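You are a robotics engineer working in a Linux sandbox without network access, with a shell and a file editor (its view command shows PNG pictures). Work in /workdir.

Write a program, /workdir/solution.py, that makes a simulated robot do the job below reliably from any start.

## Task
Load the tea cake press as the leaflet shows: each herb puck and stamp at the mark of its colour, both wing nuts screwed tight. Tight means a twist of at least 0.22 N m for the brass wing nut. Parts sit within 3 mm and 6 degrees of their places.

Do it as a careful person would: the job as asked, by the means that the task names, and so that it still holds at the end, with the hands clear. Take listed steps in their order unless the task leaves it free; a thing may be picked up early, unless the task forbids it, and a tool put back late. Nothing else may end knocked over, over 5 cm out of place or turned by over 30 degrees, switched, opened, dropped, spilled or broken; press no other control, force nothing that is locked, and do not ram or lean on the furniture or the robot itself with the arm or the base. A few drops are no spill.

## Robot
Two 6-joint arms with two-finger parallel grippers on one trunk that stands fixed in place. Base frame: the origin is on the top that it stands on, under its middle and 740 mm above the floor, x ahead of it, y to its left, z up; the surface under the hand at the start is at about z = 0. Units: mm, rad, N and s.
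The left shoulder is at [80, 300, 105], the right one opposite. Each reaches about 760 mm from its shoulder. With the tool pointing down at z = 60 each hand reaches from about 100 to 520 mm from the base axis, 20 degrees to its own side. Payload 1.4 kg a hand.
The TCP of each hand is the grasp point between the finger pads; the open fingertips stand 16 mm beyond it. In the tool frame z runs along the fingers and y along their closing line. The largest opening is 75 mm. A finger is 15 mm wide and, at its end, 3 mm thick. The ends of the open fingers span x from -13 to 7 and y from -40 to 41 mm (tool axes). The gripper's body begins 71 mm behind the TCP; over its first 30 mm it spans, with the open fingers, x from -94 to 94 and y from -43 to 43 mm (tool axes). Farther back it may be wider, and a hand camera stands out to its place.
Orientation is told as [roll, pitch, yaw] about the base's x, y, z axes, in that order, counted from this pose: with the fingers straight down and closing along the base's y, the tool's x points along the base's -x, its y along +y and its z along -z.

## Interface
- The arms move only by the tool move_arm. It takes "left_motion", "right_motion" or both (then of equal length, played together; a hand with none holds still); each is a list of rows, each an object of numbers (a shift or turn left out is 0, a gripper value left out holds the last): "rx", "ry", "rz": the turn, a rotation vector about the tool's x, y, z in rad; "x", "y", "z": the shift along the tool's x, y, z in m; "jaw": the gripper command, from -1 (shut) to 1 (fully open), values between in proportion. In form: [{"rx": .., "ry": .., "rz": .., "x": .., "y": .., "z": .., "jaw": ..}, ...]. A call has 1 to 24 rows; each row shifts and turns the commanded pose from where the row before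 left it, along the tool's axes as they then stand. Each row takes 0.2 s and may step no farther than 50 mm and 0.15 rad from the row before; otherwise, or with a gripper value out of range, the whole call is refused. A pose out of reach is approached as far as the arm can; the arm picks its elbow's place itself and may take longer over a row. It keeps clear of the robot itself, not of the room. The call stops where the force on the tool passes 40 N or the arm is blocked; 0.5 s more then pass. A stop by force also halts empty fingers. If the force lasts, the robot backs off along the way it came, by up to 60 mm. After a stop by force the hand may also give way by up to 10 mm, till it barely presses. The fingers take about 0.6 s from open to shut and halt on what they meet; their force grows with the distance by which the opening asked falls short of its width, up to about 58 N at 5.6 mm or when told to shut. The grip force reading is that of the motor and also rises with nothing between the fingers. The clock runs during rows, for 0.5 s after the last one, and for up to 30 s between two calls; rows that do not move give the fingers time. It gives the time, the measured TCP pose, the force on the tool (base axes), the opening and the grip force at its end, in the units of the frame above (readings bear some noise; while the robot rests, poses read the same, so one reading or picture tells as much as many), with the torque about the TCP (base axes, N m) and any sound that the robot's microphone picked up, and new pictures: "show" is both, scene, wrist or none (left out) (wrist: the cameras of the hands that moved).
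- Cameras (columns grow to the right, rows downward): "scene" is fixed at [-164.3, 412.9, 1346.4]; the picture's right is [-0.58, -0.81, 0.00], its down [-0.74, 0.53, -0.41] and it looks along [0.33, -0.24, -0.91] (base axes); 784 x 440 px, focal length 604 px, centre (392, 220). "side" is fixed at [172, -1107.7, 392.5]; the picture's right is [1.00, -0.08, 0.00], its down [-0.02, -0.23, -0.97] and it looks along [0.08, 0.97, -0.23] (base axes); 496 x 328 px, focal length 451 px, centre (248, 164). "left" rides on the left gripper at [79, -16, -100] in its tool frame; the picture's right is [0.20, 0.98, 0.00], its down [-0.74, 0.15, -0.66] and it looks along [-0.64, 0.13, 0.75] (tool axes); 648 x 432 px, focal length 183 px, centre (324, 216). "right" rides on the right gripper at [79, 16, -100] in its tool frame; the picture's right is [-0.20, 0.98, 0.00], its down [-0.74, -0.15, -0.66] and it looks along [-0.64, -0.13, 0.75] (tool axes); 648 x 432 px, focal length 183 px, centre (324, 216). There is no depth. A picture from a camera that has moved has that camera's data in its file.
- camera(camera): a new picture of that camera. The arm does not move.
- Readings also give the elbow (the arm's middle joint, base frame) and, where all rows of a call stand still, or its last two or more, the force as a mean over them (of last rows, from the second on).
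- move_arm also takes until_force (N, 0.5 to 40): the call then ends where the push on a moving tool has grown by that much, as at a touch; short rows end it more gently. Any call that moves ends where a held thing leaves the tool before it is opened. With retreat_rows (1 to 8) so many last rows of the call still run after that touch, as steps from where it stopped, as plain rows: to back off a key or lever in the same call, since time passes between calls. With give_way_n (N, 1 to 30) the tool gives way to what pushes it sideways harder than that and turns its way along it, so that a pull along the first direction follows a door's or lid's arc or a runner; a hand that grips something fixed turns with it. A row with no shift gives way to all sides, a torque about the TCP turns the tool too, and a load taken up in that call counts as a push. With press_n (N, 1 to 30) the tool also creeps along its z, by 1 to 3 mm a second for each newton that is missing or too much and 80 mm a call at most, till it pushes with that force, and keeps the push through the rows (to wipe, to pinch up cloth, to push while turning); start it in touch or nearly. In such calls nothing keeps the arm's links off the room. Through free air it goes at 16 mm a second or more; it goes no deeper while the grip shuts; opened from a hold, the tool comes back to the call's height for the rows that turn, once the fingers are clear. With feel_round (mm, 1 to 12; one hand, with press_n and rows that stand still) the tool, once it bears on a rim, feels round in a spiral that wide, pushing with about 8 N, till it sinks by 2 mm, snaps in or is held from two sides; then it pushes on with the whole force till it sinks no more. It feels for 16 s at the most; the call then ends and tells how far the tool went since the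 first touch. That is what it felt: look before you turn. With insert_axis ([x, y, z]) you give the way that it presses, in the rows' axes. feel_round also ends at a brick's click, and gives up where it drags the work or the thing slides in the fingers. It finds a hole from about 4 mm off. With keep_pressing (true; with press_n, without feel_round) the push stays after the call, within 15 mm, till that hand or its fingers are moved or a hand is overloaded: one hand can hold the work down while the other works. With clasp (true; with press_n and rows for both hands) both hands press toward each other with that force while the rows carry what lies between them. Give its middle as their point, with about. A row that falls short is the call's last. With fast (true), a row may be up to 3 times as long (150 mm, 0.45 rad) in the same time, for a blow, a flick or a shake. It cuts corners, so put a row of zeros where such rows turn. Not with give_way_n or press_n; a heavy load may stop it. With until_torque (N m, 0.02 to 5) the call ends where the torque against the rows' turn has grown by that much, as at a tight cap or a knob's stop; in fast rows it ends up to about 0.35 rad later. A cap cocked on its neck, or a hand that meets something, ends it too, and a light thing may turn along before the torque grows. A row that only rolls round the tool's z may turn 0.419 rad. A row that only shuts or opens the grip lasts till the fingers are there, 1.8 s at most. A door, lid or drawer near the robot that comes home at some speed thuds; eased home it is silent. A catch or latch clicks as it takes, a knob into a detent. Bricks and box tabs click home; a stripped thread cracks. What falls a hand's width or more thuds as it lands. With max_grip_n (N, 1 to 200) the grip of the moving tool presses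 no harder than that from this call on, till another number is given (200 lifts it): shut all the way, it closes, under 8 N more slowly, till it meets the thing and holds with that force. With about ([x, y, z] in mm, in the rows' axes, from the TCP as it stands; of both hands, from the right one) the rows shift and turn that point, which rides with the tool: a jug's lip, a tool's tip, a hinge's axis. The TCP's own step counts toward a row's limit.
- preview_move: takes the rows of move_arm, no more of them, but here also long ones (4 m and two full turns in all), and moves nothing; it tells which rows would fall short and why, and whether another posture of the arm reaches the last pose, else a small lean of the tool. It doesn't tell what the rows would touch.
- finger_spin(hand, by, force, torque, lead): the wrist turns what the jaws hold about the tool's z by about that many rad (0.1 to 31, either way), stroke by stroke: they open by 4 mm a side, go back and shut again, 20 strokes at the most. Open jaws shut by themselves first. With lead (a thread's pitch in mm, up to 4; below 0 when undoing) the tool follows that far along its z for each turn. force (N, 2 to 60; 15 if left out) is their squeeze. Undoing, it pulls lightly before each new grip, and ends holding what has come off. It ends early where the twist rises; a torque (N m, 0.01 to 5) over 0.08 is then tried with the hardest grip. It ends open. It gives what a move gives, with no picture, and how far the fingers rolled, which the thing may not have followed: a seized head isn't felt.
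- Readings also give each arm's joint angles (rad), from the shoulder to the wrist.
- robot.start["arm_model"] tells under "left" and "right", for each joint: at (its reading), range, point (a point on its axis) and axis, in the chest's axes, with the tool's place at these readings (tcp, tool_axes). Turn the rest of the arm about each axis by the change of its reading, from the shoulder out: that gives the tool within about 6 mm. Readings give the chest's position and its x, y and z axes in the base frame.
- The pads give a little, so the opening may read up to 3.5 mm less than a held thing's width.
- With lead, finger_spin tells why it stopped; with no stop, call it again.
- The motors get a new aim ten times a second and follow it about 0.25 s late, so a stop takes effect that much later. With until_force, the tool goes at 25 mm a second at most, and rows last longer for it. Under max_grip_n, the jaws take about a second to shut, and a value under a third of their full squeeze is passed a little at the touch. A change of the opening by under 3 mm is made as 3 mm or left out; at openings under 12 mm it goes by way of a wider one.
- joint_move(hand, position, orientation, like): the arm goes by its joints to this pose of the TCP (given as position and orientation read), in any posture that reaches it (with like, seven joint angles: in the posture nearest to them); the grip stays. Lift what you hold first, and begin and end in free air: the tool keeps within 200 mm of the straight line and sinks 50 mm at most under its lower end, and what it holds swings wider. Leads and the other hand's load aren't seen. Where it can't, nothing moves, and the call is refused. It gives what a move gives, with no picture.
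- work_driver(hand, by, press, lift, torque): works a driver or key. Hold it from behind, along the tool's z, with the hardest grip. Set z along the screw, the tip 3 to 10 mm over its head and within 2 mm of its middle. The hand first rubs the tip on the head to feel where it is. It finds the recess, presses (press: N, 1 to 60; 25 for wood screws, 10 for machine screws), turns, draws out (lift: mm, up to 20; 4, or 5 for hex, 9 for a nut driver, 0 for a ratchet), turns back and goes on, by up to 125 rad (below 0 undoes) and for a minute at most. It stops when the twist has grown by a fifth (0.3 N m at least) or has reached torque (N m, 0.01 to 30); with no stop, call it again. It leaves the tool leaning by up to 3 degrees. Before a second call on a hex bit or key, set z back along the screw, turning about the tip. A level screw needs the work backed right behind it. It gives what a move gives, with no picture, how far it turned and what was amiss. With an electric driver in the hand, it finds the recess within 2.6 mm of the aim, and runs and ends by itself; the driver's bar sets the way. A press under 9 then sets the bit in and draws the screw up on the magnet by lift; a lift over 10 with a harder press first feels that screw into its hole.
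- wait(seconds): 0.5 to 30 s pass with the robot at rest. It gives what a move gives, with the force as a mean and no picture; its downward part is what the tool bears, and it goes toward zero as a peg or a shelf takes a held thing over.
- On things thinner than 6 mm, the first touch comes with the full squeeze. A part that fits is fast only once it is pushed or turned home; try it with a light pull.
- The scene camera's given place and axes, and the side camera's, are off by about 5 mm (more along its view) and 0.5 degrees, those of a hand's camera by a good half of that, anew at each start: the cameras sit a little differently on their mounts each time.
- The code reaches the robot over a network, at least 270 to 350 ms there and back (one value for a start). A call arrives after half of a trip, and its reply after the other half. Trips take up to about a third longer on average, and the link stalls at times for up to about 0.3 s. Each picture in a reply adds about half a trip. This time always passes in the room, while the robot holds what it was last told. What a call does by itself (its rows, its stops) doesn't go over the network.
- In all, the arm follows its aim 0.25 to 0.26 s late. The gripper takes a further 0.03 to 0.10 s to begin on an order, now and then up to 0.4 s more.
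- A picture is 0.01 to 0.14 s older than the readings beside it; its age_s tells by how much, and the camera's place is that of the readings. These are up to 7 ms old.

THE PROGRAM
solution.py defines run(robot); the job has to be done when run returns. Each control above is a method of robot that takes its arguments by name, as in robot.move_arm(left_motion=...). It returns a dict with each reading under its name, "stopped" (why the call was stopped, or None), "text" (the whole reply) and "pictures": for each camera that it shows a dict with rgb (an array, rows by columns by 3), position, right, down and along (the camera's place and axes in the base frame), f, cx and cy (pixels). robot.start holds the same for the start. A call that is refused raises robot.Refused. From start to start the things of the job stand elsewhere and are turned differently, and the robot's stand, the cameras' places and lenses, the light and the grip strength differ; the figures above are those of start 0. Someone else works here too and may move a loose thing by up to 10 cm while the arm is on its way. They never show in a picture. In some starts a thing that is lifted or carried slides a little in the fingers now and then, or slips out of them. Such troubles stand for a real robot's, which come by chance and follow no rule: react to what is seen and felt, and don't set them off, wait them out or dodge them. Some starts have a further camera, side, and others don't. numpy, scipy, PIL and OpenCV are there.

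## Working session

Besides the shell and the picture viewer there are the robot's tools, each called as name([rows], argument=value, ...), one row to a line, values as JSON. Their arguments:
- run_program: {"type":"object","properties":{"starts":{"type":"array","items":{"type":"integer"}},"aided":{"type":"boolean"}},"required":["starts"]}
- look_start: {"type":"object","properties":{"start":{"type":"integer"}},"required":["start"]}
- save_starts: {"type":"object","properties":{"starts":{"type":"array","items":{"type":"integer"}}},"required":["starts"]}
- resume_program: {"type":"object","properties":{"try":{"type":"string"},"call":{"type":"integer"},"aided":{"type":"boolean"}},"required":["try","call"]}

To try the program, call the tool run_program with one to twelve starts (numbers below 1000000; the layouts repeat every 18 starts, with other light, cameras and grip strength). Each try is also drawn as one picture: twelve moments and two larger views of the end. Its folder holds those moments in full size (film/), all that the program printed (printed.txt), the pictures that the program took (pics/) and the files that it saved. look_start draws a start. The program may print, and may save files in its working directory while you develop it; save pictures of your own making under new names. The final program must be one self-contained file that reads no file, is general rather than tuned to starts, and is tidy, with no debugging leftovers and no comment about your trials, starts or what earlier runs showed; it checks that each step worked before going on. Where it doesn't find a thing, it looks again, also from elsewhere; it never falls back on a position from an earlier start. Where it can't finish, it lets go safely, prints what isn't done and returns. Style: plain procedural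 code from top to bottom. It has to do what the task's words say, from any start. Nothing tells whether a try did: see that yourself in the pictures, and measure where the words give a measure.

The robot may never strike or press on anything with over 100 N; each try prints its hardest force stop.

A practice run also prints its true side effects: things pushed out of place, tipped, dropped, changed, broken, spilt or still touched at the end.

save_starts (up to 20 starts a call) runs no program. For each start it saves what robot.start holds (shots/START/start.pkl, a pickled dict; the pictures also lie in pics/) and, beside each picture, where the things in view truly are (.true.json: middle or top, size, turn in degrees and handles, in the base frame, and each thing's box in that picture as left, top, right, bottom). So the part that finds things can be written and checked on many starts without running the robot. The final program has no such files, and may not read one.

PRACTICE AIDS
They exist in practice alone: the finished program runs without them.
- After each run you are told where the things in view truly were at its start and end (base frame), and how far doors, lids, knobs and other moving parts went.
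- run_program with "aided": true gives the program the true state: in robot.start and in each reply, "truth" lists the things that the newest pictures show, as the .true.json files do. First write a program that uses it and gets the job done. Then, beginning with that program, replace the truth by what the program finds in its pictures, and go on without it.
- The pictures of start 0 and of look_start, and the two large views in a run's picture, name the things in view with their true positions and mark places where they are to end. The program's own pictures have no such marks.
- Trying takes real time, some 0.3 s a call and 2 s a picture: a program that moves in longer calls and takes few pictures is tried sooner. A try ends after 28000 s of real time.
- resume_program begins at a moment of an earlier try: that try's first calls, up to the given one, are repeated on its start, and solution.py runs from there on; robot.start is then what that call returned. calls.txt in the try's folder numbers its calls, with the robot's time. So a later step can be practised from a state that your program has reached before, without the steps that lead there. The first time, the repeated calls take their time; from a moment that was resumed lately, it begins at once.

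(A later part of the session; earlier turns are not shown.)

```bash
cd /workdir && cat src/a_base.py src/b_vision.py
```

```text
"""Load the tea cake press as its leaflet shows.

Order: mould rings on the seats, pucks and then stamps into the rings at the mark of
their colour, the beam over the posts, the collars, and the wing nuts screwed tight.

The joint readings are a few degrees off, so the hand cameras do the fine work: the
known outlines of the bed, the boards and the parts are fitted to the edges in each
picture, and a Kalman filter learns the arms' errors from these fits.

Units are mm and rad. A pose is a 4 x 4 matrix. A thing's origin is the middle of its
foot, with z up and x along its length.
"""
from functools import lru_cache, partial
from itertools import permutations, product
from types import SimpleNamespace

import cv2
import numpy as np
from numpy.linalg import inv, norm
from scipy.spatial import ConvexHull

HANDS = ("left", "right")
COLOURS = ("red", "yellow", "green")

BOARD_TOP, BED_TOP, POST_TOP = 8.0, 18.0, 118.0
SEATS_X, POSTS_X = (-54.0, 0.0, 54.0), (-102.0, 102.0)
HEIGHT = dict(ring=34.0, puck=16.0, stamp=38.0, beam=14.0, collar=14.0, nut=24.0)
RADIUS = dict(ring=23.0, puck=17.5, stamp=18.0, beam=14.0, collar=11.0, nut=14.0, bed=48.0, board=98.0)
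GRIP_WIDTH = dict(ring=45.5, puck=35.0, stamp=27.5, beam=28.0, collar=22.0, nut=21.0)
TIP_HEIGHT = dict(ring=17.0, puck=8.5, stamp=20.0, beam=5.0, collar=3.5, nut=3.5)
SQUEEZE = dict(ring=35, puck=6, stamp=40, beam=58, collar=50, nut=58)
ROUND = ("ring", "puck", "stamp", "collar")
TIP, PAD = 16.0, 10.0
FULL_GAP, WING_WIDTH = 75.0, 4.4


def trace(*words):
    pass


class Mishap(Exception):
    """A step went otherwise than planned and has to be tried anew."""


class Stuck(Exception):
    """A step cannot be done."""


# ---------------------------------------------------------------- poses

def turn(vector):
    return cv2.Rodrigues(np.asarray(vector, float))[0]


def pose(position=(0, 0, 0), rotation=(0, 0, 0)):
    result = np.eye(4)
    result[:3, :3] = turn(rotation)
    result[:3, 3] = position
    return result


def upright(x, y, z, yaw=0.0):
    return pose((x, y, z), (0, 0, yaw))


def from_step(step):
    return pose(step[:3], step[3:])


def to_step(matrix):
    """The shift and the rotation vector of a pose."""
    r = matrix[:3, :3]
    axis = np.array([r[2, 1] - r[1, 2], r[0, 2] - r[2, 0], r[1, 0] - r[0, 1]]) / 2
    angle = np.arctan2(norm(axis), (np.trace(r) - 1) / 2)
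    return np.r_[matrix[:3, 3], axis * angle / max(norm(axis), 1e-12)]


def apply(matrix, points):
    return np.asarray(points, float) @ matrix[:3, :3].T + matrix[:3, 3]


def lifted(matrix, height):
    return pose((0, 0, height)) @ matrix


def wrap(angle):
    return (angle + np.pi) % (2 * np.pi) - np.pi


def heading(matrix):
    return np.arctan2(matrix[1, 0], matrix[0, 0])


def levelled(matrix):
    return upright(*matrix[:3, 3], heading(matrix))


def apart(a, b):
    return norm(a[:2, 3] - b[:2, 3])


FINGERS_DOWN = np.diag([-1.0, 1.0, -1.0, 1.0])


# ---------------------------------------------------------------- shapes

def solid(vertices):
    """A convex body: its corners and the planes of its faces."""
    vertices = np.array(vertices, float)
    planes = np.unique(np.round(ConvexHull(vertices).equations, 4), axis=0)
    return SimpleNamespace(vertices=vertices, planes=planes)


def circle(radius, z, count, x=0.0, y=0.0):
    angles = np.arange(count) * 2 * np.pi / count
    return np.c_[x + radius * np.cos(angles), y + radius * np.sin(angles), np.full(count, z)]


def drum(radius, low, high, bevel=0.0, x=0.0):
    levels = [(radius - bevel, low), (radius, low + bevel), (radius, high - bevel), (radius - bevel, high)]
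    return solid(np.vstack([circle(r * 1.004, z, 28, x) for r, z in sorted(set(levels))]))


def oblong(half_x, half_y, z, x=0.0, y=0.0):
    return np.array([(x + i * half_x, y + j * half_y, z) for i, j in ((-1, -1), (1, -1), (1, 1), (-1, 1))])


def slab(half_x, half_y, low, high, x=0.0, y=0.0):
    return solid(np.vstack([oblong(half_x, half_y, z, x, y) for z in (low, high)]))


def wing(side):
    profile = ((9, 2), (19, 7.5), (23.2, 13.5), (24, 22), (19, 23.5), (16.5, 23), (9, 14.5))
    return solid([(side * x, y, z) for x, z in profile for y in (-WING_WIDTH / 2, WING_WIDTH / 2)])


def along(corners, spacing):
    """Evenly spaced points round a closed polygon, with its direction at each."""
    sides = np.roll(corners, -1, axis=0) - corners
    lengths = norm(sides, axis=1) + 1e-9
    ends = np.cumsum(lengths)
    count = max(int(ends[-1] / spacing), 6)
    travelled = (np.arange(count) + 0.5) * ends[-1] / count
    side = np.searchsorted(ends, travelled)
    directions = sides[side] / lengths[side, None]
    return corners[side] + (travelled - ends[side] + lengths[side])[:, None] * directions, directions


def field(half_x, half_y, z, spacing, x=0.0, y=0.0):
    xs, ys = (np.linspace(-h, h, int(2 * h / spacing) + 2) for h in (half_x, half_y))
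    return np.array([(x + i, y + j, z) for i in xs for j in ys])


def shape(solids, lines, paint, top, spacing):
    """A thing's model. solids give the silhouette and lines the further edges, sampled at this spacing.
    paint lists (colour, points); the colour None is the part's own. top is the height at which it is searched for."""
    hull = []
    for corners in (body.vertices for body in solids):
        rim = along(corners[cv2.convexHull(np.float32(corners[:, :2]), returnPoints=False)[:, 0]] * (1, 1, 0), 6)[0]
        low, high = corners[:, 2].min(), corners[:, 2].max()
        hull += [rim + (0, 0, z) for z in np.linspace(low, high, 2 + int((high - low) / 15))]
    return SimpleNamespace(solids=solids, lines=lines, paint=paint, top=top, spacing=spacing, hull=np.vstack(hull))


def mark_points(seat):
    return field(16, 5, BED_TOP, 5, SEATS_X[seat], -36)


SHAPES = dict(
    board=shape([slab(133.3, 98.4, 4, 11.2)], [],
                [("grey", along(oblong(122, 88, 11), 10)[0]), ("warm", along(oblong(143, 108, 11), 10)[0])], 11, 8),
    bed=shape([slab(119.8, 47.9, 3, 16.8)] + [drum(4.92, BED_TOP - 1, POST_TOP, 1.2, x) for x in POSTS_X],
              [oblong(119.6, 47.7, 17.2)] + [oblong(20.07, 8.07, BED_TOP, x, -36) for x in SEATS_X]
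              + [circle(16.88, 23.65, 40, x) for x in SEATS_X],
              [("dark", np.vstack([field(105, 6, BED_TOP, 12, 0, 34), field(8, 8, BED_TOP, 8, -98, -32),
                                   field(8, 8, BED_TOP, 8, 98, -32)])),
               ("coloured", np.vstack([mark_points(seat) for seat in range(3)]))], BED_TOP, 5.5),
    ring=shape([drum(22.7, 0, 33.7, 0.5)], [circle(19.75, 33.3, 40), circle(18.55, 0, 40)],
               [("grey", circle(21, 34, 24))], 33.5, 3.5),
    puck=shape([drum(17.25, 0, 16, 1.0)], [], [(None, circle(14.5, 16, 20)), (None, circle(7, 16, 8))], 15.5, 3),
    stamp=shape([drum(17.87, 0, 13, 0.2), drum(13.5, 12, 38, 1.3)], [circle(12.8, 37.7, 40)],
                [(None, np.vstack([circle(9, 38, 12), circle(13.7, 27, 16)])), ("warm", circle(18.1, 8, 20))], 37.5, 3),
    beam=shape([slab(117.3, 13.6, 0.5, 13.7)], [circle(5.5, 14, 24, x) for x in POSTS_X] + [oblong(116.6, 12.6, 14)],
               [("grey", field(90, 8, 14, 12)), ("dark", np.vstack([circle(2, 14, 4, x) for x in POSTS_X]))], 14, 3.5),
    collar=shape([drum(11.0, 0, 14, 0.1)], [circle(6.4, 14, 24)], [("dark", circle(8.8, 14, 16))], 14, 2),
    nut=shape([drum(10.45, 0, 13.9), wing(-1), wing(1)], [circle(5.27, 13.9, 24), circle(10.45, 13.9, 32)],
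              [("yellow", circle(8, 14, 16))], 14, 2))
SHAPES["board"].hull = np.vstack([along(oblong(133.3 - inset, 98.4 - inset, 11.2), 6)[0] for inset in (0, 4)])


def fallen_forms(role, tilts, grip_level, grip_width, rims, paint):
    """Enter as kinds of their own the ways in which a part may lie, tilted about y by these degrees.
    Their origin is under the level at which they are gripped. rims and paint give circles as (radius, level)."""
    for degrees in tilts:
        kind, tilt = f"{role} tilted by {degrees} degrees", pose(rotation=(0, np.radians(degrees), 0))
        tilt = tilt @ upright(0, 0, -grip_level, np.pi / 2)
        corners = apply(tilt, np.vstack([body.vertices for body in SHAPES[role].solids]))
        pads, tilt = -corners[:, 2].min(), lifted(tilt, -corners[:, 2].min())
        HEIGHT[kind], RADIUS[kind] = np.ptp(corners[:, 2]), np.ptp(corners[:, :2], axis=0).mean() / 2
        GRIP_WIDTH[kind], TIP_HEIGHT[kind], SQUEEZE[kind] = grip_width, max(pads - 6, 5.5), min(SQUEEZE[role], 40)
        SHAPES[kind] = shape([solid(apply(tilt, body.vertices)) for body in SHAPES[role].solids],
                             [apply(tilt, circle(*rim, 32)) for rim in rims],
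                             [(colour, apply(tilt, np.vstack([circle(*each, 20) for each in circles])))
                              for colour, circles in paint],
                             HEIGHT[kind] / 2, SHAPES[role].spacing)
        yield kind


FALLEN = {role: list(fallen_forms(role, *details)) for role, *details in (
    ("ring", [90], 17, 45.5, list(product((19.75, 22.4), (0, 33.7))), [("grey", [(22.9, 8), (22.9, 26)])]),
    ("puck", [90], 8, 35, [(16.7, 0), (16.7, 16)], [(None, [(17.4, 8), (9, 0), (9, 16)])]),
    ("stamp", [101, 180], 6.5, 36, [(17.87, 0), (17.87, 13), (12.8, 37.7)],
     [(None, [(13.7, 22), (13.7, 31), (8, 38)]), ("warm", [(18.1, 6.5), (12, 0)])]),
    ("beam", [], 0, 0, [], []),
    ("collar", [90], 7, 22, list(product((6.4, 11), (0, 14))), [("dark", [(11.1, 7), (8.8, 0), (8.8, 14)])]),
    ("nut", [90, 140, 180], 18, 47.5, list(product((5.27, 10.45), (0, 13.9))),
     [("yellow", [(10.6, 7), (8, 0), (8, 14)])]))}


@lru_cache(maxsize=None)
def gripper_solids(gap, travel=0):
    """The two fingers and the body of a hand, in the tool's frame.
    With travel, the fingers are all that they sweep as they shut so far."""
    finger = ((6.5, 0, 16), (6.5, 3, 16), (-5, 0, 16), (-5, 3, 16), (7, 0, -70), (7, 26, -70), (7, 25, -55),
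              (-74, 0, -70), (-74, 26, -70), (-60, 25, -55))
    fingers = [solid([(x, side * (each / 2 + y), z) for x, y, z in finger for each in (gap, gap - travel)])
               for side in (-1, 1)]
    return fingers + [slab(52, max(48, gap / 2 + 26), -102, -62, -43), slab(45, 42, -210, -102, -45)]


def fingertip_edges(gap):
    """The silhouette of both fingertips as the hand's own camera sees it."""
    chain = np.array([(7, 5.6, -2), (6.5, 2.9, 15.75), (6.5, 0, 15.75), (-4.8, 0, 15.75), (-21.7, 0, -4)])
    points, directions = [], []
    for side in (-1, 1):
        corners = (chain + (0, gap / 2, 0)) * (1, side, 1)
        for a, b, count in zip(corners, corners[1:], (8, 2, 5, 8)):
            points += [a + (b - a) * (i + 1) / (count + 1) for i in range(count)]
            directions += [(b - a) / norm(b - a)] * count
    return np.array(points), np.array(directions), np.zeros(len(points), bool), 1.0


def hidden(points, eye, body, grow):
    """Which points the convex body, grown by a margin, hides from the eye."""
    here = points @ body.planes[:, :3].T + body.planes[:, 3] - grow
    there = body.planes[:, :3] @ eye + body.planes[:, 3] - grow
    crossing = here / np.where(np.abs(here - there) < 1e-9, 1e-9, here - there)
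    enters = np.where((here > 0) & (there <= 0), crossing, 0).max(axis=1)
    leaves = np.where((here <= 0) & (there > 0), crossing, 1).min(axis=1)
    return (enters < leaves) & ~((here > 0) & (there > 0)).any(axis=1)


def self_hidden(kind, points, eye):
    if kind == "ring":
        share = (HEIGHT["ring"] - points[:, 2]) / max(eye[2], 40)
        through_bore = norm(points[:, :2] + share[:, None] * (eye[:2] - points[:, :2]), axis=1) < 17
        return (points[:, 2] < 30) & (norm(points[:, :2], axis=1) < 20) & ~through_bore
    return np.any([hidden(points, eye, body, -0.5) for body in SHAPES[kind].solids], axis=0)


def outline(kind, eye):
    """The edges of a thing that show from an eye: points, directions, and which border on the table."""
    model = SHAPES[kind]
    pieces = []
    for body in model.solids:
        rays = body.vertices - eye
        ahead = rays.mean(axis=0) / norm(rays.mean(axis=0))
        if kind in ("bed", "board", "beam") and np.ptp(body.vertices[:, 0]) > 100:
            ahead = np.array([0.0, 0.0, -1.0])
        right = np.cross(ahead, (0.6, 0.8, 0) if abs(ahead[2]) > 0.5 else (0, 0, 1))
        flat = np.c_[rays @ right, rays @ np.cross(ahead, right)] / np.maximum(rays @ ahead, 1)[:, None]
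        order = cv2.convexHull(np.float32(1000 * flat), clockwise=True, returnPoints=False)[:, 0]
        pieces.append(along(body.vertices[order], model.spacing))
    for line in model.lines:
        pieces.append(along(line, min(model.spacing, np.ptp(line, axis=0).max() / (12 if kind == "beam" else 4))))
    points, directions = (np.vstack(part) for part in zip(*pieces))
    on_table = np.arange(len(points)) < (len(pieces[0][0]) if kind in ("bed", "board") else 0)
    keep = ~self_hidden(kind, points, eye)
    return points[keep], directions[keep], on_table[keep]


# ---------------------------------------------------------------- pictures

def ramp(value, zero, one):
    return np.clip((value - zero) / (one - zero), 0, 1)


def make_view(picture, camera=None):
    """A white-balanced picture with its camera; blocks lists (pose, solids, owner) of what may hide things."""
    rgb = picture["rgb"].astype(np.float32)
    brightest = rgb.max(axis=2)
    greys = rgb[(brightest - rgb.min(axis=2) < 0.22 * brightest) & (brightest > 70) & (brightest < 245)]
    if len(greys) > 500:
        rgb *= np.float32(140 / np.percentile(greys.mean(axis=1), 70)
                          / np.median(greys / greys.mean(axis=1, keepdims=True), axis=0))
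    if camera is None:
        camera = pose(picture["position"])
        camera[:3, :3] = np.array([picture["right"], picture["down"], picture["along"]]).T
    return SimpleNamespace(rgb=cv2.GaussianBlur(rgb, (0, 0), 0.7), camera=camera, blocks=[], f=picture["f"],
                           light=cv2.GaussianBlur((rgb / 128) ** 2.2, (0, 0), 0.5),
                           centre=np.array([picture["cx"], picture["cy"]]) - 0.5)


def colour_match(rgb, colour):
    """How well pixels show a colour, from 0 to 1."""
    red, green, blue = np.moveaxis(rgb + 3, -1, 0)
    if colour == "red":
        return ramp(red / green, 1.5, 1.9)
    if colour == "green":
        return ramp(green / red, 1.08, 1.3) * ramp(green / blue, 1.08, 1.25)
    if colour == "yellow":
        return ramp(blue / green, 0.68, 0.52) * ramp(red / green, 1.7, 1.45) * ramp(red / green, 0.92, 1.0)
    if colour == "coloured":
        return np.max([colour_match(rgb, one) for one in COLOURS], axis=0)
    if colour == "warm":
        return ramp(red / blue, 1.25, 1.55)
    plain = ramp(red / blue, 1.5, 1.2) * ramp(green / blue, 1.35, 1.15)
    return plain * (ramp(green, 125, 95) if colour == "dark" else ramp(green, 45, 75))


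def project(view, points):
    """Pixels of points given in the camera's frame."""
    return points[..., :2] / np.maximum(points[..., 2:], 1) * view.f + view.centre


def sample(image, pixels, method=cv2.INTER_LINEAR):
    pixels = np.float32(pixels if pixels.ndim == 3 else pixels[None])
    return cv2.remap(image, pixels[..., 0], pixels[..., 1], method, borderMode=cv2.BORDER_REPLICATE)


def in_frame(view, points):
    pixels = project(view, points)
    size = np.array(view.rgb.shape[1::-1])
    return (points[..., 2] > 15) & (pixels > 3).all(axis=-1) & (pixels < size - 4).all(axis=-1)


def in_sight(view, points, owner):
    """Which points (camera frame) are in the picture and not behind something else."""
    clear = in_frame(view, points)
    world = apply(view.camera, points)
    for place, solids, thing in view.blocks:
        if thing is None or thing is not owner:
            back = inv(place)
            for body in solids:
                clear[clear] = ~hidden(apply(back, world[clear]), apply(back, view.camera[:3, 3]), body, 1.5)
    return clear


def seen_edges(view, kind, owner, riders, place):
    """The edges that show of a thing at a pose (camera frame) and of the parts that are fixed to it,
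    in the thing's frame: (points, directions, which border on the table, visible share of the thing)."""
    members = [(kind, owner, np.eye(4))] + [(part.kind, part, inv(owner.place) @ part.place) for part in riders]
    pieces = []
    for each, thing, relative in members:
        points, directions, on_table = outline(each, inv(place @ relative)[:3, 3])
        clear = in_sight(view, apply(place @ relative, points), thing)
        pieces.append((apply(relative, points[clear]), directions[clear] @ relative[:3, :3].T, on_table[clear],
                       [clear.sum() / max(len(clear), 1)]))
    points, directions, on_table, shares = (np.concatenate(column) for column in zip(*pieces))
    return points, directions, on_table, shares[0]


def edge_normals(view, points, directions):
    pixels = project(view, points)
    tangents = project(view, points + 0.1 * directions) - pixels
    tangents /= norm(tangents, axis=-1, keepdims=True) + 1e-9
    return pixels, tangents, tangents[..., ::-1] * (-1, 1)


def edge_profiles(view, pixels, tangents, normals, reach):
    """The edges that cross each pixel's normal, every quarter pixel: (offsets, strength, step onto wood)."""
    steps = np.arange(-np.ceil(reach) - 2.5, np.ceil(reach) + 2.51, 0.25)
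    line = pixels[:, None] + steps[None, :, None] * normals[:, None]
    before, on, after = (sample(view.light, line + k * tangents[:, None], cv2.INTER_CUBIC) for k in (-1, 0, 1))
    profile = (before + on + after) / 3
    warmth = (profile[..., 0] - profile[..., 2]) / (np.abs(profile[..., 0] + profile[..., 2]) + 0.02)
    slope = norm(profile[:, 9:-3] - profile[:, 5:-7], axis=2)
    left, at, right = slope[:, :-4], slope[:, 1:-3], slope[:, 2:-2]
    fine = np.clip(0.5 * (left - right) / np.minimum(left - 2 * at + right, -1e-9), -1, 1)
    strength = (at >= left) * (at >= right) * at / np.sqrt(np.abs(profile[:, 8:-8]).mean(axis=2) + 0.03)
    aslant = norm(after - before, axis=2)[:, 8:-8] / (2 * at + 1e-6)
    return steps[8:-8] + 0.25 * fine, strength * ramp(aslant, 1.0, 0.4), ramp(warmth[:, 16:] - warmth[:, :-16], 0, 0.45)


def edge_slopes(view, place, points, normals):
    """How far each point moves along its normal in the picture for a small step of the thing."""
    seen = apply(place, points)
    depth = np.maximum(seen[:, 2:], 1)
    pull = np.c_[normals, -(normals * seen[:, :2]).sum(axis=1) / depth[:, 0]] * view.f / depth @ place[:3, :3]
    return np.c_[pull, np.cross(points, pull)]


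def likeliest_step(ratings, slopes, step, spread):
    """Search at random, ever finer, for the step that lays the outline on the best rated edges."""
    dice, prior, middle = np.random.default_rng(0), inv(spread), ratings.shape[1] // 2
    steps = np.vstack([step, 1.4 * dice.standard_normal((600, 6)) @ np.linalg.cholesky(spread).T])
    for blur in (max(middle / 16, 1.5), 1.3, 0.9, 0.6, 0.6):
        table = cv2.GaussianBlur(np.float32(ratings), (0, 0), 4 * blur, sigmaY=0.01, borderType=cv2.BORDER_CONSTANT)
        columns = np.clip(np.int32(4 * (steps - step) @ slopes.T + middle + 0.5), 0, 2 * middle)
        scores = (np.minimum(10 * blur * table, 1)[np.arange(len(slopes)), columns].mean(axis=1)
                  - 0.004 * (steps @ prior * steps).sum(axis=1))
        best = steps[np.argsort(-scores)[:30]]
        scatter = np.linalg.cholesky(inv(2 * prior + 8 * slopes.T @ slopes / len(slopes) / blur ** 2))
        steps = np.vstack([best, np.repeat(best, 12, axis=0) + dice.standard_normal((360, 6)) @ scatter.T])
    return best[0]


def fit_edges(view, edges, guess, spread):
    """Fit a pose in the camera's frame to the picture's edges.

    edges(pose) gives what shows of the outline; spread is the covariance of the guess in the thing's own frame.
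    The result holds the pose, the step from the guess, the information that the edges gave,
    the visible share of the outline, the share of that which lies on an edge (support), and the
    same share for the outline's worst direction (weakest).
    """
    prior, step = inv(spread), np.zeros(6)
    for reach in (None, 2.5, 1.5, 1.5):
        place = guess @ from_step(step)
        points, directions, on_table, visible = edges(place)
        if len(points) < 8:
            return SimpleNamespace(pose=guess, step=np.zeros(6), support=0.0, weakest=0.0, visible=0.0)
        pixels, tangents, normals = edge_normals(view, apply(place, points), directions @ place[:3, :3].T)
        slopes = edge_slopes(view, place, points, normals)
        wide = np.clip(4 * np.sqrt(np.percentile((slopes @ spread * slopes).sum(axis=1), 70)), 4, 26)
        offsets, strength, onto_wood = edge_profiles(view, pixels, tangents, normals, reach or wide)
        ratings = strength / (strength + 0.1) * np.where(on_table[:, None], 0.2 + 0.8 * onto_wood, 1)
        if reach is None:
            step = likeliest_step(ratings, slopes, step, spread)
            continue
        appeal = ratings * strength ** 0.25 * np.exp(-0.5 * (offsets / reach) ** 2)
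        best = np.arange(len(points)), appeal.argmax(axis=1)
        targets, trust = pixels + offsets[best][:, None] * normals, ramp(strength[best], 0.04, 0.16)
        for _ in range(4):
            place = guess @ from_step(step)
            misses = ((project(view, apply(place, points)) - targets) * normals).sum(axis=1)
            slopes = edge_slopes(view, place, points, normals)
            weights = trust / (1 + (3.5 * misses / reach) ** 2) ** 2 / 0.4 ** 2
            information = slopes.T @ (weights[:, None] * slopes)
            step = step - np.linalg.solve(information + prior, slopes.T @ (weights * misses) + prior @ step)
    over, lengthwise = (norm(sample(view.light, targets + way) - sample(view.light, targets - way), axis=2)[0]
                        for way in (normals, tangents))
    agreed = trust * np.exp(-0.5 * (misses / 0.8) ** 2) * ramp(lengthwise / (over + 1e-6), 0.6, 0.25)
    flat = directions[:, :2]
    shares = np.linalg.eigvals(np.linalg.solve(flat.T @ flat + np.eye(2), flat.T @ (agreed[:, None] * flat))).real
    return SimpleNamespace(pose=guess @ from_step(step), step=step, information=information, visible=visible,
                           support=agreed.mean(), weakest=shares.min())


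def paint_match(view, kind, colour, place, owner):
    """How well the surfaces of a thing at this pose (camera frame) have their colours."""
    eye, matches = inv(place)[:3, 3], []
    edges = project(view, apply(place, outline(kind, eye)[0]))
    for name, points in SHAPES[kind].paint:
        seen = apply(place, points[~self_hidden(kind, points, eye)])
        pixels = project(view, seen[in_sight(view, seen, owner)])
        if len(pixels) >= 3 and len(edges):
            off_edge = norm(pixels[:, None] - edges, axis=2).min(axis=1).clip(0.1, 2.5) ** 2
            matches.append(np.average(colour_match(sample(view.rgb, pixels)[0], name or colour), weights=off_edge))
    return min(matches, default=0.0)


def best_start(view, kind, guess, owner, shifts, yaws):
    """Of these shifts and turns of a thing, with the middle of its paint over a guessed pose,
    the one whose outline lies best on the picture's edges."""
    shifts, best, best_score = shifts @ guess[:3, :3].T, guess, 0.0
    for yaw in yaws:
        place = guess @ upright(0, 0, 0, yaw) @ pose(SHAPES[kind].paint[0][1].mean(axis=0) * (-1, -1, 0))
        points, directions, _, _ = seen_edges(view, kind, owner, [], place)
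        if len(points) >= 8:
            shifted = apply(place, points) + shifts[:, None]
            pixels, _, normals = edge_normals(view, shifted, directions @ place[:3, :3].T)
            slope = norm(sample(view.rgb, pixels + 0.8 * normals) - sample(view.rgb, pixels - 0.8 * normals), axis=2)
            scores = (slope / (slope + 20)).mean(axis=1)
            if scores.max() > best_score:
                best, best_score = pose(shifts[scores.argmax()]) @ place, scores.max()
    return best


def fit_thing(view, kind, colour, guess, spread, owner=None, yaws=None, reach=1):
    """Fit a thing near a guessed pose in the base frame.

    spread gives six standard deviations. With yaws, these turns are tried first, along with shifts of up to
    reach times the first of the six. The result's quality rates the fit of a newly found thing. Its match rates
    that of a known one, and cares less about colour since shiny parts mirror a near hand.
    """
    guess, edges = inv(view.camera) @ guess, partial(seen_edges, view, kind, owner, [])
    if yaws is not None:
        half = round(spread[0] * reach)
        guess = best_start(view, kind, guess, owner, field(half, half, 0, reach ** 0.4 + 0.01), yaws)
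    fit = fit_edges(view, edges, guess, np.diag(np.square(spread)))
    if kind == "beam":
        lengthwise = np.outer(np.arange(-3 * spread[0], 3 * spread[0], 0.25), (1, 0, 0))
        slid = best_start(view, kind, fit.pose, owner, lengthwise, [0])
        fit = fit_edges(view, edges, slid, np.diag(np.square((0.4, 0.4, 0.5, 0.005, 0.005, 0.005))))
        fit.step = to_step(inv(guess) @ fit.pose)
    fit.paint = paint_match(view, kind, colour, fit.pose, owner)
    outlined = (fit.support + fit.weakest) / 2 * ramp(fit.visible, 0.15, 0.4)
    fit.quality, fit.match = outlined * ramp(fit.paint, 0.25, 0.75), outlined * ramp(fit.paint, -0.25, 0.25)
    fit.place = view.camera @ fit.pose
    return fit


# ---------------------------------------------------------------- searching a picture

TABLE_AREA = ((0.0, 560.0), (-480.0, 720.0))


def plan_view(view, height, cell, sight):
    """The picture laid on a level plane, as far as the camera's sight: (points, which of them show, their colours)."""
    xs, ys = (np.arange(max(low, eye - 0.8 * sight), min(high, eye + 0.8 * sight), cell)
              for (low, high), eye in zip(TABLE_AREA, view.camera[:2, 3]))
    ground = np.dstack(np.meshgrid(xs, ys, [height], indexing="ij"))
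    seen = apply(inv(view.camera), ground)
    valid = np.float32(in_frame(view, seen) & (norm(seen, axis=2) < sight))
    return ground, valid, cv2.GaussianBlur(sample(view.rgb, project(view, seen)), (0, 0), 0.7)


def peaks(ground, scores, count, distance):
    """The indices of the best scores that lie this far apart."""
    for _ in range(count):
        best = np.unravel_index(scores.argmax(), scores.shape)
        if scores[best] > 0.02:
            yield best
        scores = scores * (norm(ground - ground[best], axis=2) >= distance)


def blobs(view, kind, colour, floor, count):
    """The likeliest spots of a fallen part: where its colour and edges show and no known thing does."""
    ground, valid, plan = plan_view(view, floor + SHAPES[kind].top, 2.5, view.f * 2.0)
    valid[valid > 0] = in_sight(view, apply(inv(view.camera), ground[valid > 0]), None)
    valid = cv2.erode(valid, np.ones((3, 3)))
    slope = norm(np.concatenate(np.gradient(plan, axis=(0, 1)), axis=2), axis=2)
    paint = colour_match(plan, SHAPES[kind].paint[0][0] or colour)
    edges, paint = (cv2.GaussianBlur(np.float32(valid * each), (0, 0), RADIUS[kind] / 4)
                    for each in (slope / (slope + 12), paint))
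    return [upright(*ground[best][:2], floor) for best in peaks(ground, edges * paint, count, 25)]


def candidates(view, kind, colour, floor, count):
    """The likeliest upright poses of a thing, by matching its top against the picture seen from above."""
    model, large = SHAPES[kind], kind in ("bed", "board")
    cell = 3.0 if large or kind == "beam" else 1.5
    ground, valid, plan = plan_view(view, floor + model.top, cell, view.f * (3.3 if large else 2.3))
    dx, dy = np.gradient(plan, axis=(0, 1))
    energy = (dx * dx + dy * dy).sum(axis=2) + 30
    edge_maps = [valid * (dx * dx - dy * dy).sum(axis=2) / energy, valid * (2 * dx * dy).sum(axis=2) / energy]
    paint = [(valid * colour_match(plan, name or colour), points[np.abs(points[:, 2] - model.top) < 4])
             for name, points in model.paint]
    points, directions, _ = outline(kind, np.array([0, 0, 5000.0]))
    level = np.abs(points[:, 2] - model.top) < (10 if large else 3)
    if kind == "nut":
        level &= norm(points[:, :2], axis=1) < 11
    points, angles = points[level], np.arctan2(directions[level, 1], directions[level, 0])
    half = int(norm(points[:, :2], axis=1).max() / cell) + 6

    def correlate(image, at, weights):
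        kernel = np.zeros((2 * half + 1,) * 2, np.float32)
        np.add.at(kernel, tuple(np.int32(np.round(at[:, :2] / cell) + half).T), weights / len(at))
        return cv2.filter2D(image, -1, kernel, borderType=cv2.BORDER_CONSTANT)

    yaws = dict(bed=np.arange(0, 360, 4), board=np.arange(0, 180, 3), beam=np.arange(0, 180, 2)).get(kind, [0])
    best, best_yaw = np.zeros(valid.shape), np.zeros(valid.shape)
    for yaw in np.radians(yaws):
        spin = upright(0, 0, 0, yaw)
        score = -sum(correlate(image, apply(spin, points), wave(2 * (angles + yaw)))
                     for image, wave in zip(edge_maps, (np.cos, np.sin)))
        for image, at in paint:
            if len(at):
                score = np.maximum(score, 0) * (0.05 + correlate(image, apply(spin, at), 1.0))
        best_yaw[score > best] = yaw
        best = np.maximum(best, score)
    return [upright(*ground[at][:2], floor, best_yaw[at]) for at in peaks(ground, best, count, 60 if large else 15)]
```

```bash
cd /workdir && cat src/d_look.py src/f_survey.py src/j_run.py
```

```text
# ---------------------------------------------------------------- keeping track of things

GOOD_FIT, WEAK_FIT = 0.45, 0.33
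SUPPORT = dict(bed=0.42, board=0.6)
NUT_TURNS = tuple(np.arange(-12, 12) * np.pi / 24)


def forget(part):
    """Enter a part as lost from sight; from now on it may have fallen over."""
    part.kind, part.lost, part.upset = part.role, True, True


def floor_under(job, points):
    """The height of the table, the board or the bed under each point."""
    heights = np.zeros(len(points))
    for landmark in known_landmarks(job):
        heights[stands_on(landmark, points)] = BED_TOP if landmark is job.bed else BOARD_TOP
    return heights


def floor_at(job, place):
    return floor_under(job, place[None, :3, 3])[0]


def known_things(job):
    return [part for part in job.parts if not part.lost] + [job.bed] * (job.bed.place is not None)


def in_hand(job, part):
    return any(arm.part is part for arm in job.arms)


def hand_view(job, arm):
    """The hand camera's newest picture, with all that may hide things in it."""
    view = make_view(job.reply["pictures"].get(arm.hand) or job.robot.camera(camera=arm.hand)["pictures"][arm.hand])
    aim(job, arm, view)
    return view


def aim(job, arm, view):
    view.camera = tool_of(job, arm) @ mount_of(job, arm)
    view.blocks = []
    for each in job.arms:
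        tool = tool_of(job, each)
        view.blocks.append((tool, gripper_solids(round(each.gap)), None))
        if each.part is not None:
            each.part.place = tool @ each.grip
    view.blocks += [(thing.place, SHAPES[thing.kind].solids, thing) for thing in known_things(job)
                    if apart(thing.place, view.camera) < 450]


def shown(view, thing):
    """The share of a thing's outline that should show in a view."""
    return seen_edges(view, thing.kind, thing, [], inv(view.camera) @ thing.place)[3]


def learn_mount(job, arm, view):
    """Find how the camera sits on the hand from the fingertips in its picture."""
    slopes = mount_slopes(job, arm, np.eye(4))
    spread = slopes @ job.doubt @ slopes.T + np.diag(np.square([0.1, 0.1, 0.1, 0.002, 0.002, 0.002]))
    fit = fit_edges(view, lambda _: fingertip_edges(arm.gap), inv(mount_of(job, arm)), spread)
    trace("mount", arm.hand, fit.support, fit.step)
    if fit.support > 0.6:
        learn(job, slopes, spread, fit)
    aim(job, arm, view)


def fit_landmark(job, arm, view, landmark):
    """Fit a landmark's edges within what the filter leaves in doubt."""
    aim(job, arm, view)
    slopes = landmark_slopes(job, arm, landmark)
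    spread = slopes @ job.doubt @ slopes.T + np.diag(np.square([0.1, 0.1, 0.1, 0.001, 0.001, 0.0005]))
    riders = [part for part in job.seated.values() if part.kind in ("ring", "beam") and landmark is job.bed]
    edges = partial(seen_edges, view, landmark.kind, landmark, riders)
    fit = fit_edges(view, edges, inv(view.camera) @ landmark.place, spread)
    fit.slopes, fit.spread, fit.surprise = slopes, spread, fit.step @ np.linalg.solve(spread, fit.step)
    trace("landmark", landmark.kind, fit.support, fit.visible, fit.surprise, fit.step)
    return fit


def sight_landmark(job, arm, view, landmark):
    """Correct the filter by a landmark's edges. Someone may have moved it: then it is entered anew.
    Tells whether it was seen."""
    fit = fit_landmark(job, arm, view, landmark)
    if fit.support < SUPPORT[landmark.kind] + 0.1:
        near = [each for each in landmark_fits(view, landmark.kind, landmark)
                if apart(each.place, landmark.place) < 130]
        if near and near[0].support > fit.support + 0.12:
            set_landmark(job, landmark, near[0].place)
            fit = fit_landmark(job, arm, view, landmark)
    elif fit.surprise > 12 and norm(fit.step[:2]) > 5:
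        set_landmark(job, landmark, landmark.place)
        fit = fit_landmark(job, arm, view, landmark)
    landmark.missed = fit.support < SUPPORT[landmark.kind]
    if not landmark.missed:
        learn(job, fit.slopes, fit.spread, fit)
        aim(job, arm, view)
        landmark.sighted = True
    return not landmark.missed


def sight_part(job, view, part):
    """Refit a part that stands somewhere. Tells whether it is still there. Brass shows only faintly on wood."""
    refit = partial(fit_thing, view, part.kind, part.colour, part.place, (2.5, 2.5, 1.0, 0.02, 0.02, 0.06), part)
    fit = refit()
    if part.role == "nut" and fit.match < 0.6:
        other = refit(NUT_TURNS)
        fit = other if other.match > fit.match + 0.08 else fit
    trace("part", part.kind, part.colour, fit.match, fit.paint, fit.visible, fit.step)
    if part.upset and not part.seated and fit.match < 0.7:
        rivals = {kind: fit_roughly(view, kind, part.colour, levelled(part.place), part)
                  for kind in [part.role] + FALLEN[part.role] if kind != part.kind}
        trace("form", {kind: round(each.match, 2) for kind, each in rivals.items()})
        for kind in sorted(rivals, key=lambda kind: -rivals[kind].match):
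            if rivals[kind].match > max(fit.match + 0.1, 0.4):
                part.kind, fit = kind, rivals[kind]
    there = fit.match > (0.18 if part.kind == "nut" and floor_at(job, part.place) == 0 else 0.33)
    if fit.match > 0.38 or there and norm(fit.step[:2]) < 2:
        part.place = fit.place
    return there


def fit_roughly(view, kind, colour, guess, owner=None):
    """Fit a part that may lie in any turn within about a centimetre of a guess."""
    yaws = [0.0] if kind in ROUND else np.radians(np.arange(0, 360, 12))
    return fit_thing(view, kind, colour, guess, (3, 3, 1.5, 0.06, 0.04, 0.1), owner, yaws, 4)


def ground_match(job, view, kind, place):
    """How well the ground round a part looks like the table, board or bed that should be there."""
    points = apply(place, along(oblong(128, 24, 0), 10)[0] if kind == "beam" else circle(RADIUS[kind] + 8, 0, 24))
    points[:, 2] = floor_under(job, points)
    eye = apply(inv(place), view.camera[:3, 3])
    points = points[~np.any([hidden(apply(inv(place), points), eye, body, 2) for body in SHAPES[kind].solids], axis=0)]
    seen = apply(inv(view.camera), points)
    clear = in_sight(view, seen, None)
    if clear.sum() < 4:
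        return 0.0
    rgb = sample(view.rgb, project(view, seen[clear]))[0]
    wood, coloured = colour_match(rgb, "warm"), colour_match(rgb, "coloured")
    return np.mean(np.where(points[clear, 2] == 0, wood, (1 - wood) * (1 - coloured)))


def fit_candidate(job, view, kind, colour, guess):
    """Fit a part to a spot that the search gave for a part on a board."""
    ray = guess[:3, 3] + (0, 0, SHAPES[kind].top) - view.camera[:3, 3]
    guess = pose(ray * (floor_at(job, guess) - BOARD_TOP) / ray[2]) @ guess
    spread = (3, 3, 1.5, 0.04, 0.04, 0.03 if kind == "beam" else 0.1)
    if "tilted" in kind:
        fit = fit_roughly(view, kind, colour, guess)
    else:
        fit = fit_thing(view, kind, colour, guess, spread, yaws=NUT_TURNS if kind == "nut" else None)
    grounded = ramp(ground_match(job, view, kind, fit.place), 0.4, 0.7)
    expected = any(part.upset and part.lost and apart(part.place, fit.place) < 50 for part in job.parts)
    fit.quality *= max(grounded, 0.8 * expected) * ramp(fit.visible, 0.4, 0.7)
    if kind == "puck" and fit.quality > WEAK_FIT:
        as_stamp = fit_thing(view, "stamp", colour, fit.place, spread)
        fit.quality *= as_stamp.quality <= fit.quality - 0.1
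    return fit


def overlap(kind, place, thing):
    spot = (inv(thing.place) @ place)[:2, 3]
    if thing.kind in ("beam", "bed"):
        spot[0] = max(abs(spot[0]) - 120 + RADIUS[thing.kind], 0)
    return norm(spot) < 0.8 * (RADIUS[kind] + RADIUS[thing.kind])


def discover(job, view, least_quality=GOOD_FIT):
    """Search a view for the parts whose places are not known."""
    wanted, fits = [part for part in job.parts if part.lost], []
    for role, colour in dict.fromkeys((part.role, part.colour) for part in wanted):
        count = 3 if colour or role == "beam" else 8
        guesses = [(role, guess) for guess in candidates(view, role, colour, BOARD_TOP, count)]
        if any(part.upset and (part.role, part.colour) == (role, colour) for part in wanted):
            guesses += [(kind, guess) for kind in FALLEN[role] for guess in blobs(view, kind, colour, BOARD_TOP, 3)]
        fits += [(fit_candidate(job, view, kind, colour, guess), role, kind, colour) for kind, guess in guesses]
    for fit, role, kind, colour in sorted(fits, key=lambda entry: -entry[0].quality - 0.08 * (entry[2] == entry[1])):
        part = next((part for part in wanted if (part.role, part.colour) == (role, colour) and part.lost), None)
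        free = not any(overlap(kind, fit.place, thing) for thing in known_things(job))
        if fit.quality > 0.2:
            trace("candidate", kind, colour, fit.quality, fit.paint, fit.visible, fit.place[:3, 3], free, part is not None)
        if part is not None and free and fit.quality > least_quality:
            part.kind, part.place, part.lost = kind, fit.place, False


def landmark_fits(view, kind, owner=None):
    """The good fits of a bed or a board anywhere in a view, the best first."""
    fits = [fit_thing(view, kind, None, guess, (8, 8, 8, 0.02, 0.02, 0.06), owner)
            for guess in candidates(view, kind, None, 0, 4)]
    return sorted((fit for fit in fits if fit.quality > GOOD_FIT), key=lambda fit: -fit.quality)


def discover_landmarks(job, view):
    """Search a view for the bed and the boards, as far as they are not known or were not where they should be."""
    for kind in dict.fromkeys(landmark.kind for landmark in job.landmarks if landmark.missed):
        for fit in landmark_fits(view, kind):
            wanted = [landmark for landmark in job.landmarks if landmark.kind == kind and landmark.missed
                      and (landmark.place is None or apart(fit.place, landmark.place) < 160)]
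            if wanted and all(other.missed or apart(fit.place, other.place) > 140 for other in job.landmarks):
                set_landmark(job, wanted[0], fit.place)


def observe(job, arm):
    """Take in the hand camera's newest picture: first the landmarks, then what the hand holds, then the parts."""
    view = hand_view(job, arm)
    tool = tool_of(job, arm)
    for landmark in sorted(known_landmarks(job), key=lambda each: apart(each.place, tool)):
        if apart(landmark.place, tool) < 230 and shown(view, landmark) > (0.12 if landmark is job.bed else 0.25):
            if sight_landmark(job, arm, view, landmark) and landmark is job.bed:
                read_marks(job, view)
    gone = []
    for part in job.parts:
        if not (part.lost or part.seated or in_hand(job, part)) and apart(part.place, tool) < 130 \
                and shown(view, part) > 0.55 and not sight_part(job, view, part):
            forget(part)
            gone.append(part)
    if gone:
        aim(job, arm, view)
        discover(job, view)
    return view


# ---------------------------------------------------------------- the survey

def nearest_arm(job, place):
    return min(job.arms, key=lambda arm: apart(arm.foot, place))


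def look_from(job, arm, x, y, twist=0.0):
    """Look down on a point of the table from as high as the hand gets."""
    offset = np.array([x, y]) - arm.foot[:2, 3]
    spot = arm.foot[:2, 3] + offset * np.clip(norm(offset), 175, 340) / norm(offset)
    travel(job, arm, facing(arm, *spot, HIGH, twist), picture=True, gap=FULL_GAP)
    return observe(job, arm)


def find_landmarks(job):
    """Find the bed and the boards in the scene picture; move the arms if they are in the way."""
    discover_landmarks(job, make_view(job.reply["pictures"]["scene"]))
    for reach, swing in ((175, 0.0), (200, 1.1), (200, -0.5)):
        if all(landmark.place is not None for landmark in job.landmarks):
            return
        for arm in job.arms:
            spot = arm.foot[:2, 3] + reach * np.array([np.cos(swing), np.sin(swing) * np.sign(arm.foot[1, 3])])
            discover_landmarks(job, look_from(job, arm, *spot))
        discover_landmarks(job, make_view(job.robot.camera(camera="scene")["pictures"]["scene"]))
    if job.bed.place is None:
        raise Stuck("the press bed was not found")


def survey(job):
    for arm in job.arms:
        learn_mount(job, arm, hand_view(job, arm))
    find_landmarks(job)
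    for landmark in job.landmarks[::-1]:
        if landmark.place is not None:
            arm = nearest_arm(job, landmark.place)
            view = look_from(job, arm, *landmark.place[:2, 3])
            learn_mount(job, arm, view)
            discover(job, view)


def search(job, parts):
    """Look from one place after another till one of these parts is found. In a second round a weak fit will do."""
    spots = [(part.place[0, 3] + dx, part.place[1, 3] + dy) for part in parts if part.place is not None
             for dx, dy in ((-30, 0), (-60, 70), (-60, -70))]
    spots += [(board.place[0, 3] - 50, board.place[1, 3] + dy) for dy in (70, -70)
              for board in job.landmarks[1:] if board.place is not None]
    spots += [(x, y) for x in (170, 320) for y in range(-420, 600, 125)]
    for least_quality, (x, y) in product((GOOD_FIT, WEAK_FIT), spots):
        if not all(part.lost for part in parts):
            return
        discover(job, look_from(job, nearest_arm(job, pose((x, y, 0))), x, y), least_quality)
    if all(part.lost for part in parts):
        raise Stuck(f"the {parts[0].role} was not found")


# ---------------------------------------------------------------- the job

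def clear_hands(job):
    """Stand aside what a hand holds, and open and lift the hands."""
    for arm in job.arms:
        if arm.part is not None:
            spots = [arm.part.rest] if arm.part.kind == "beam" else free_spots(job, arm.part, [arm])
            if not spots:
                raise Stuck(f"there is no room to set the {arm.part.role} down")
            set_down(job, arm, spots[0])
        elif tool_of(job, arm)[2, 3] < HIGH - 10:
            loosen(job, arm)
            move(job, arm, climb(arm, tool_of(job, arm), min(tool_of(job, arm)[2, 3] + 60, HIGH))[-1])


def recover(job):
    """Get ready to begin a step anew."""
    clear_hands(job)
    for landmark in job.landmarks:
        if landmark.missed and landmark.place is not None:
            look_from(job, nearest_arm(job, landmark.place), *landmark.place[:2, 3])
        if landmark.missed and landmark.place is not None:
            discover_landmarks(job, make_view(job.robot.camera(camera="scene")["pictures"]["scene"]))
            look_from(job, nearest_arm(job, landmark.place), *landmark.place[:2, 3])


def persist(job, step, *arguments):
    """Do a step, beginning anew after each mishap."""
    for arm in job.arms:
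        arm.margin = REACH_MARGIN
    for attempt in range(7):
        try:
            if attempt:
                recover(job)
            return step(job, *arguments)
        except (Mishap, job.robot.Refused, np.linalg.LinAlgError) as mishap:
            print(f"Mishap at {job.reply['clock']:.0f} s: {mishap}.")
            trace("MISHAP", mishap)
    raise Stuck("the same step went wrong seven times")


def list_steps():
    """The leaflet's steps: (what is done, the function, its arguments)."""
    steps = [("finding the parts", survey, ())]
    for kind, count in (("ring", 3), ("puck", 3), ("stamp", 3), ("beam", 1), ("collar", 2)):
        steps += [(f"placing {kind} {index + 1}", load, (kind, index)) for index in range(count)]
    steps += [(f"screwing on nut {index + 1}", run_down, (index,)) for index in range(2)]
    steps += [(f"tightening nut {index + 1} to {torque} N m", tighten, (index, torque))
              for index, torque in ((1, 0.25), (0, TIGHT), (1, TIGHT), (0, TIGHT))]
    return steps


def do_job(job):
    steps = list_steps()
    try:
        while steps:
            trace("STEP", steps[0][0], job.reply["clock"])
            persist(job, steps[0][1], *steps[0][2])
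            steps.pop(0)
        print("The press is loaded and both wing nuts are tight.")
    except Stuck as reason:
        print(f"Stopped: {reason}. Not done: {', '.join(name for name, _, _ in steps)}.")
    try:
        persist(job, clear_hands)
        for arm in job.arms:
            persist(job, park, arm)
    except Stuck as reason:
        print(f"The hands could not be taken aside: {reason}.")


def run(robot):
    do_job(make_job(robot))
```

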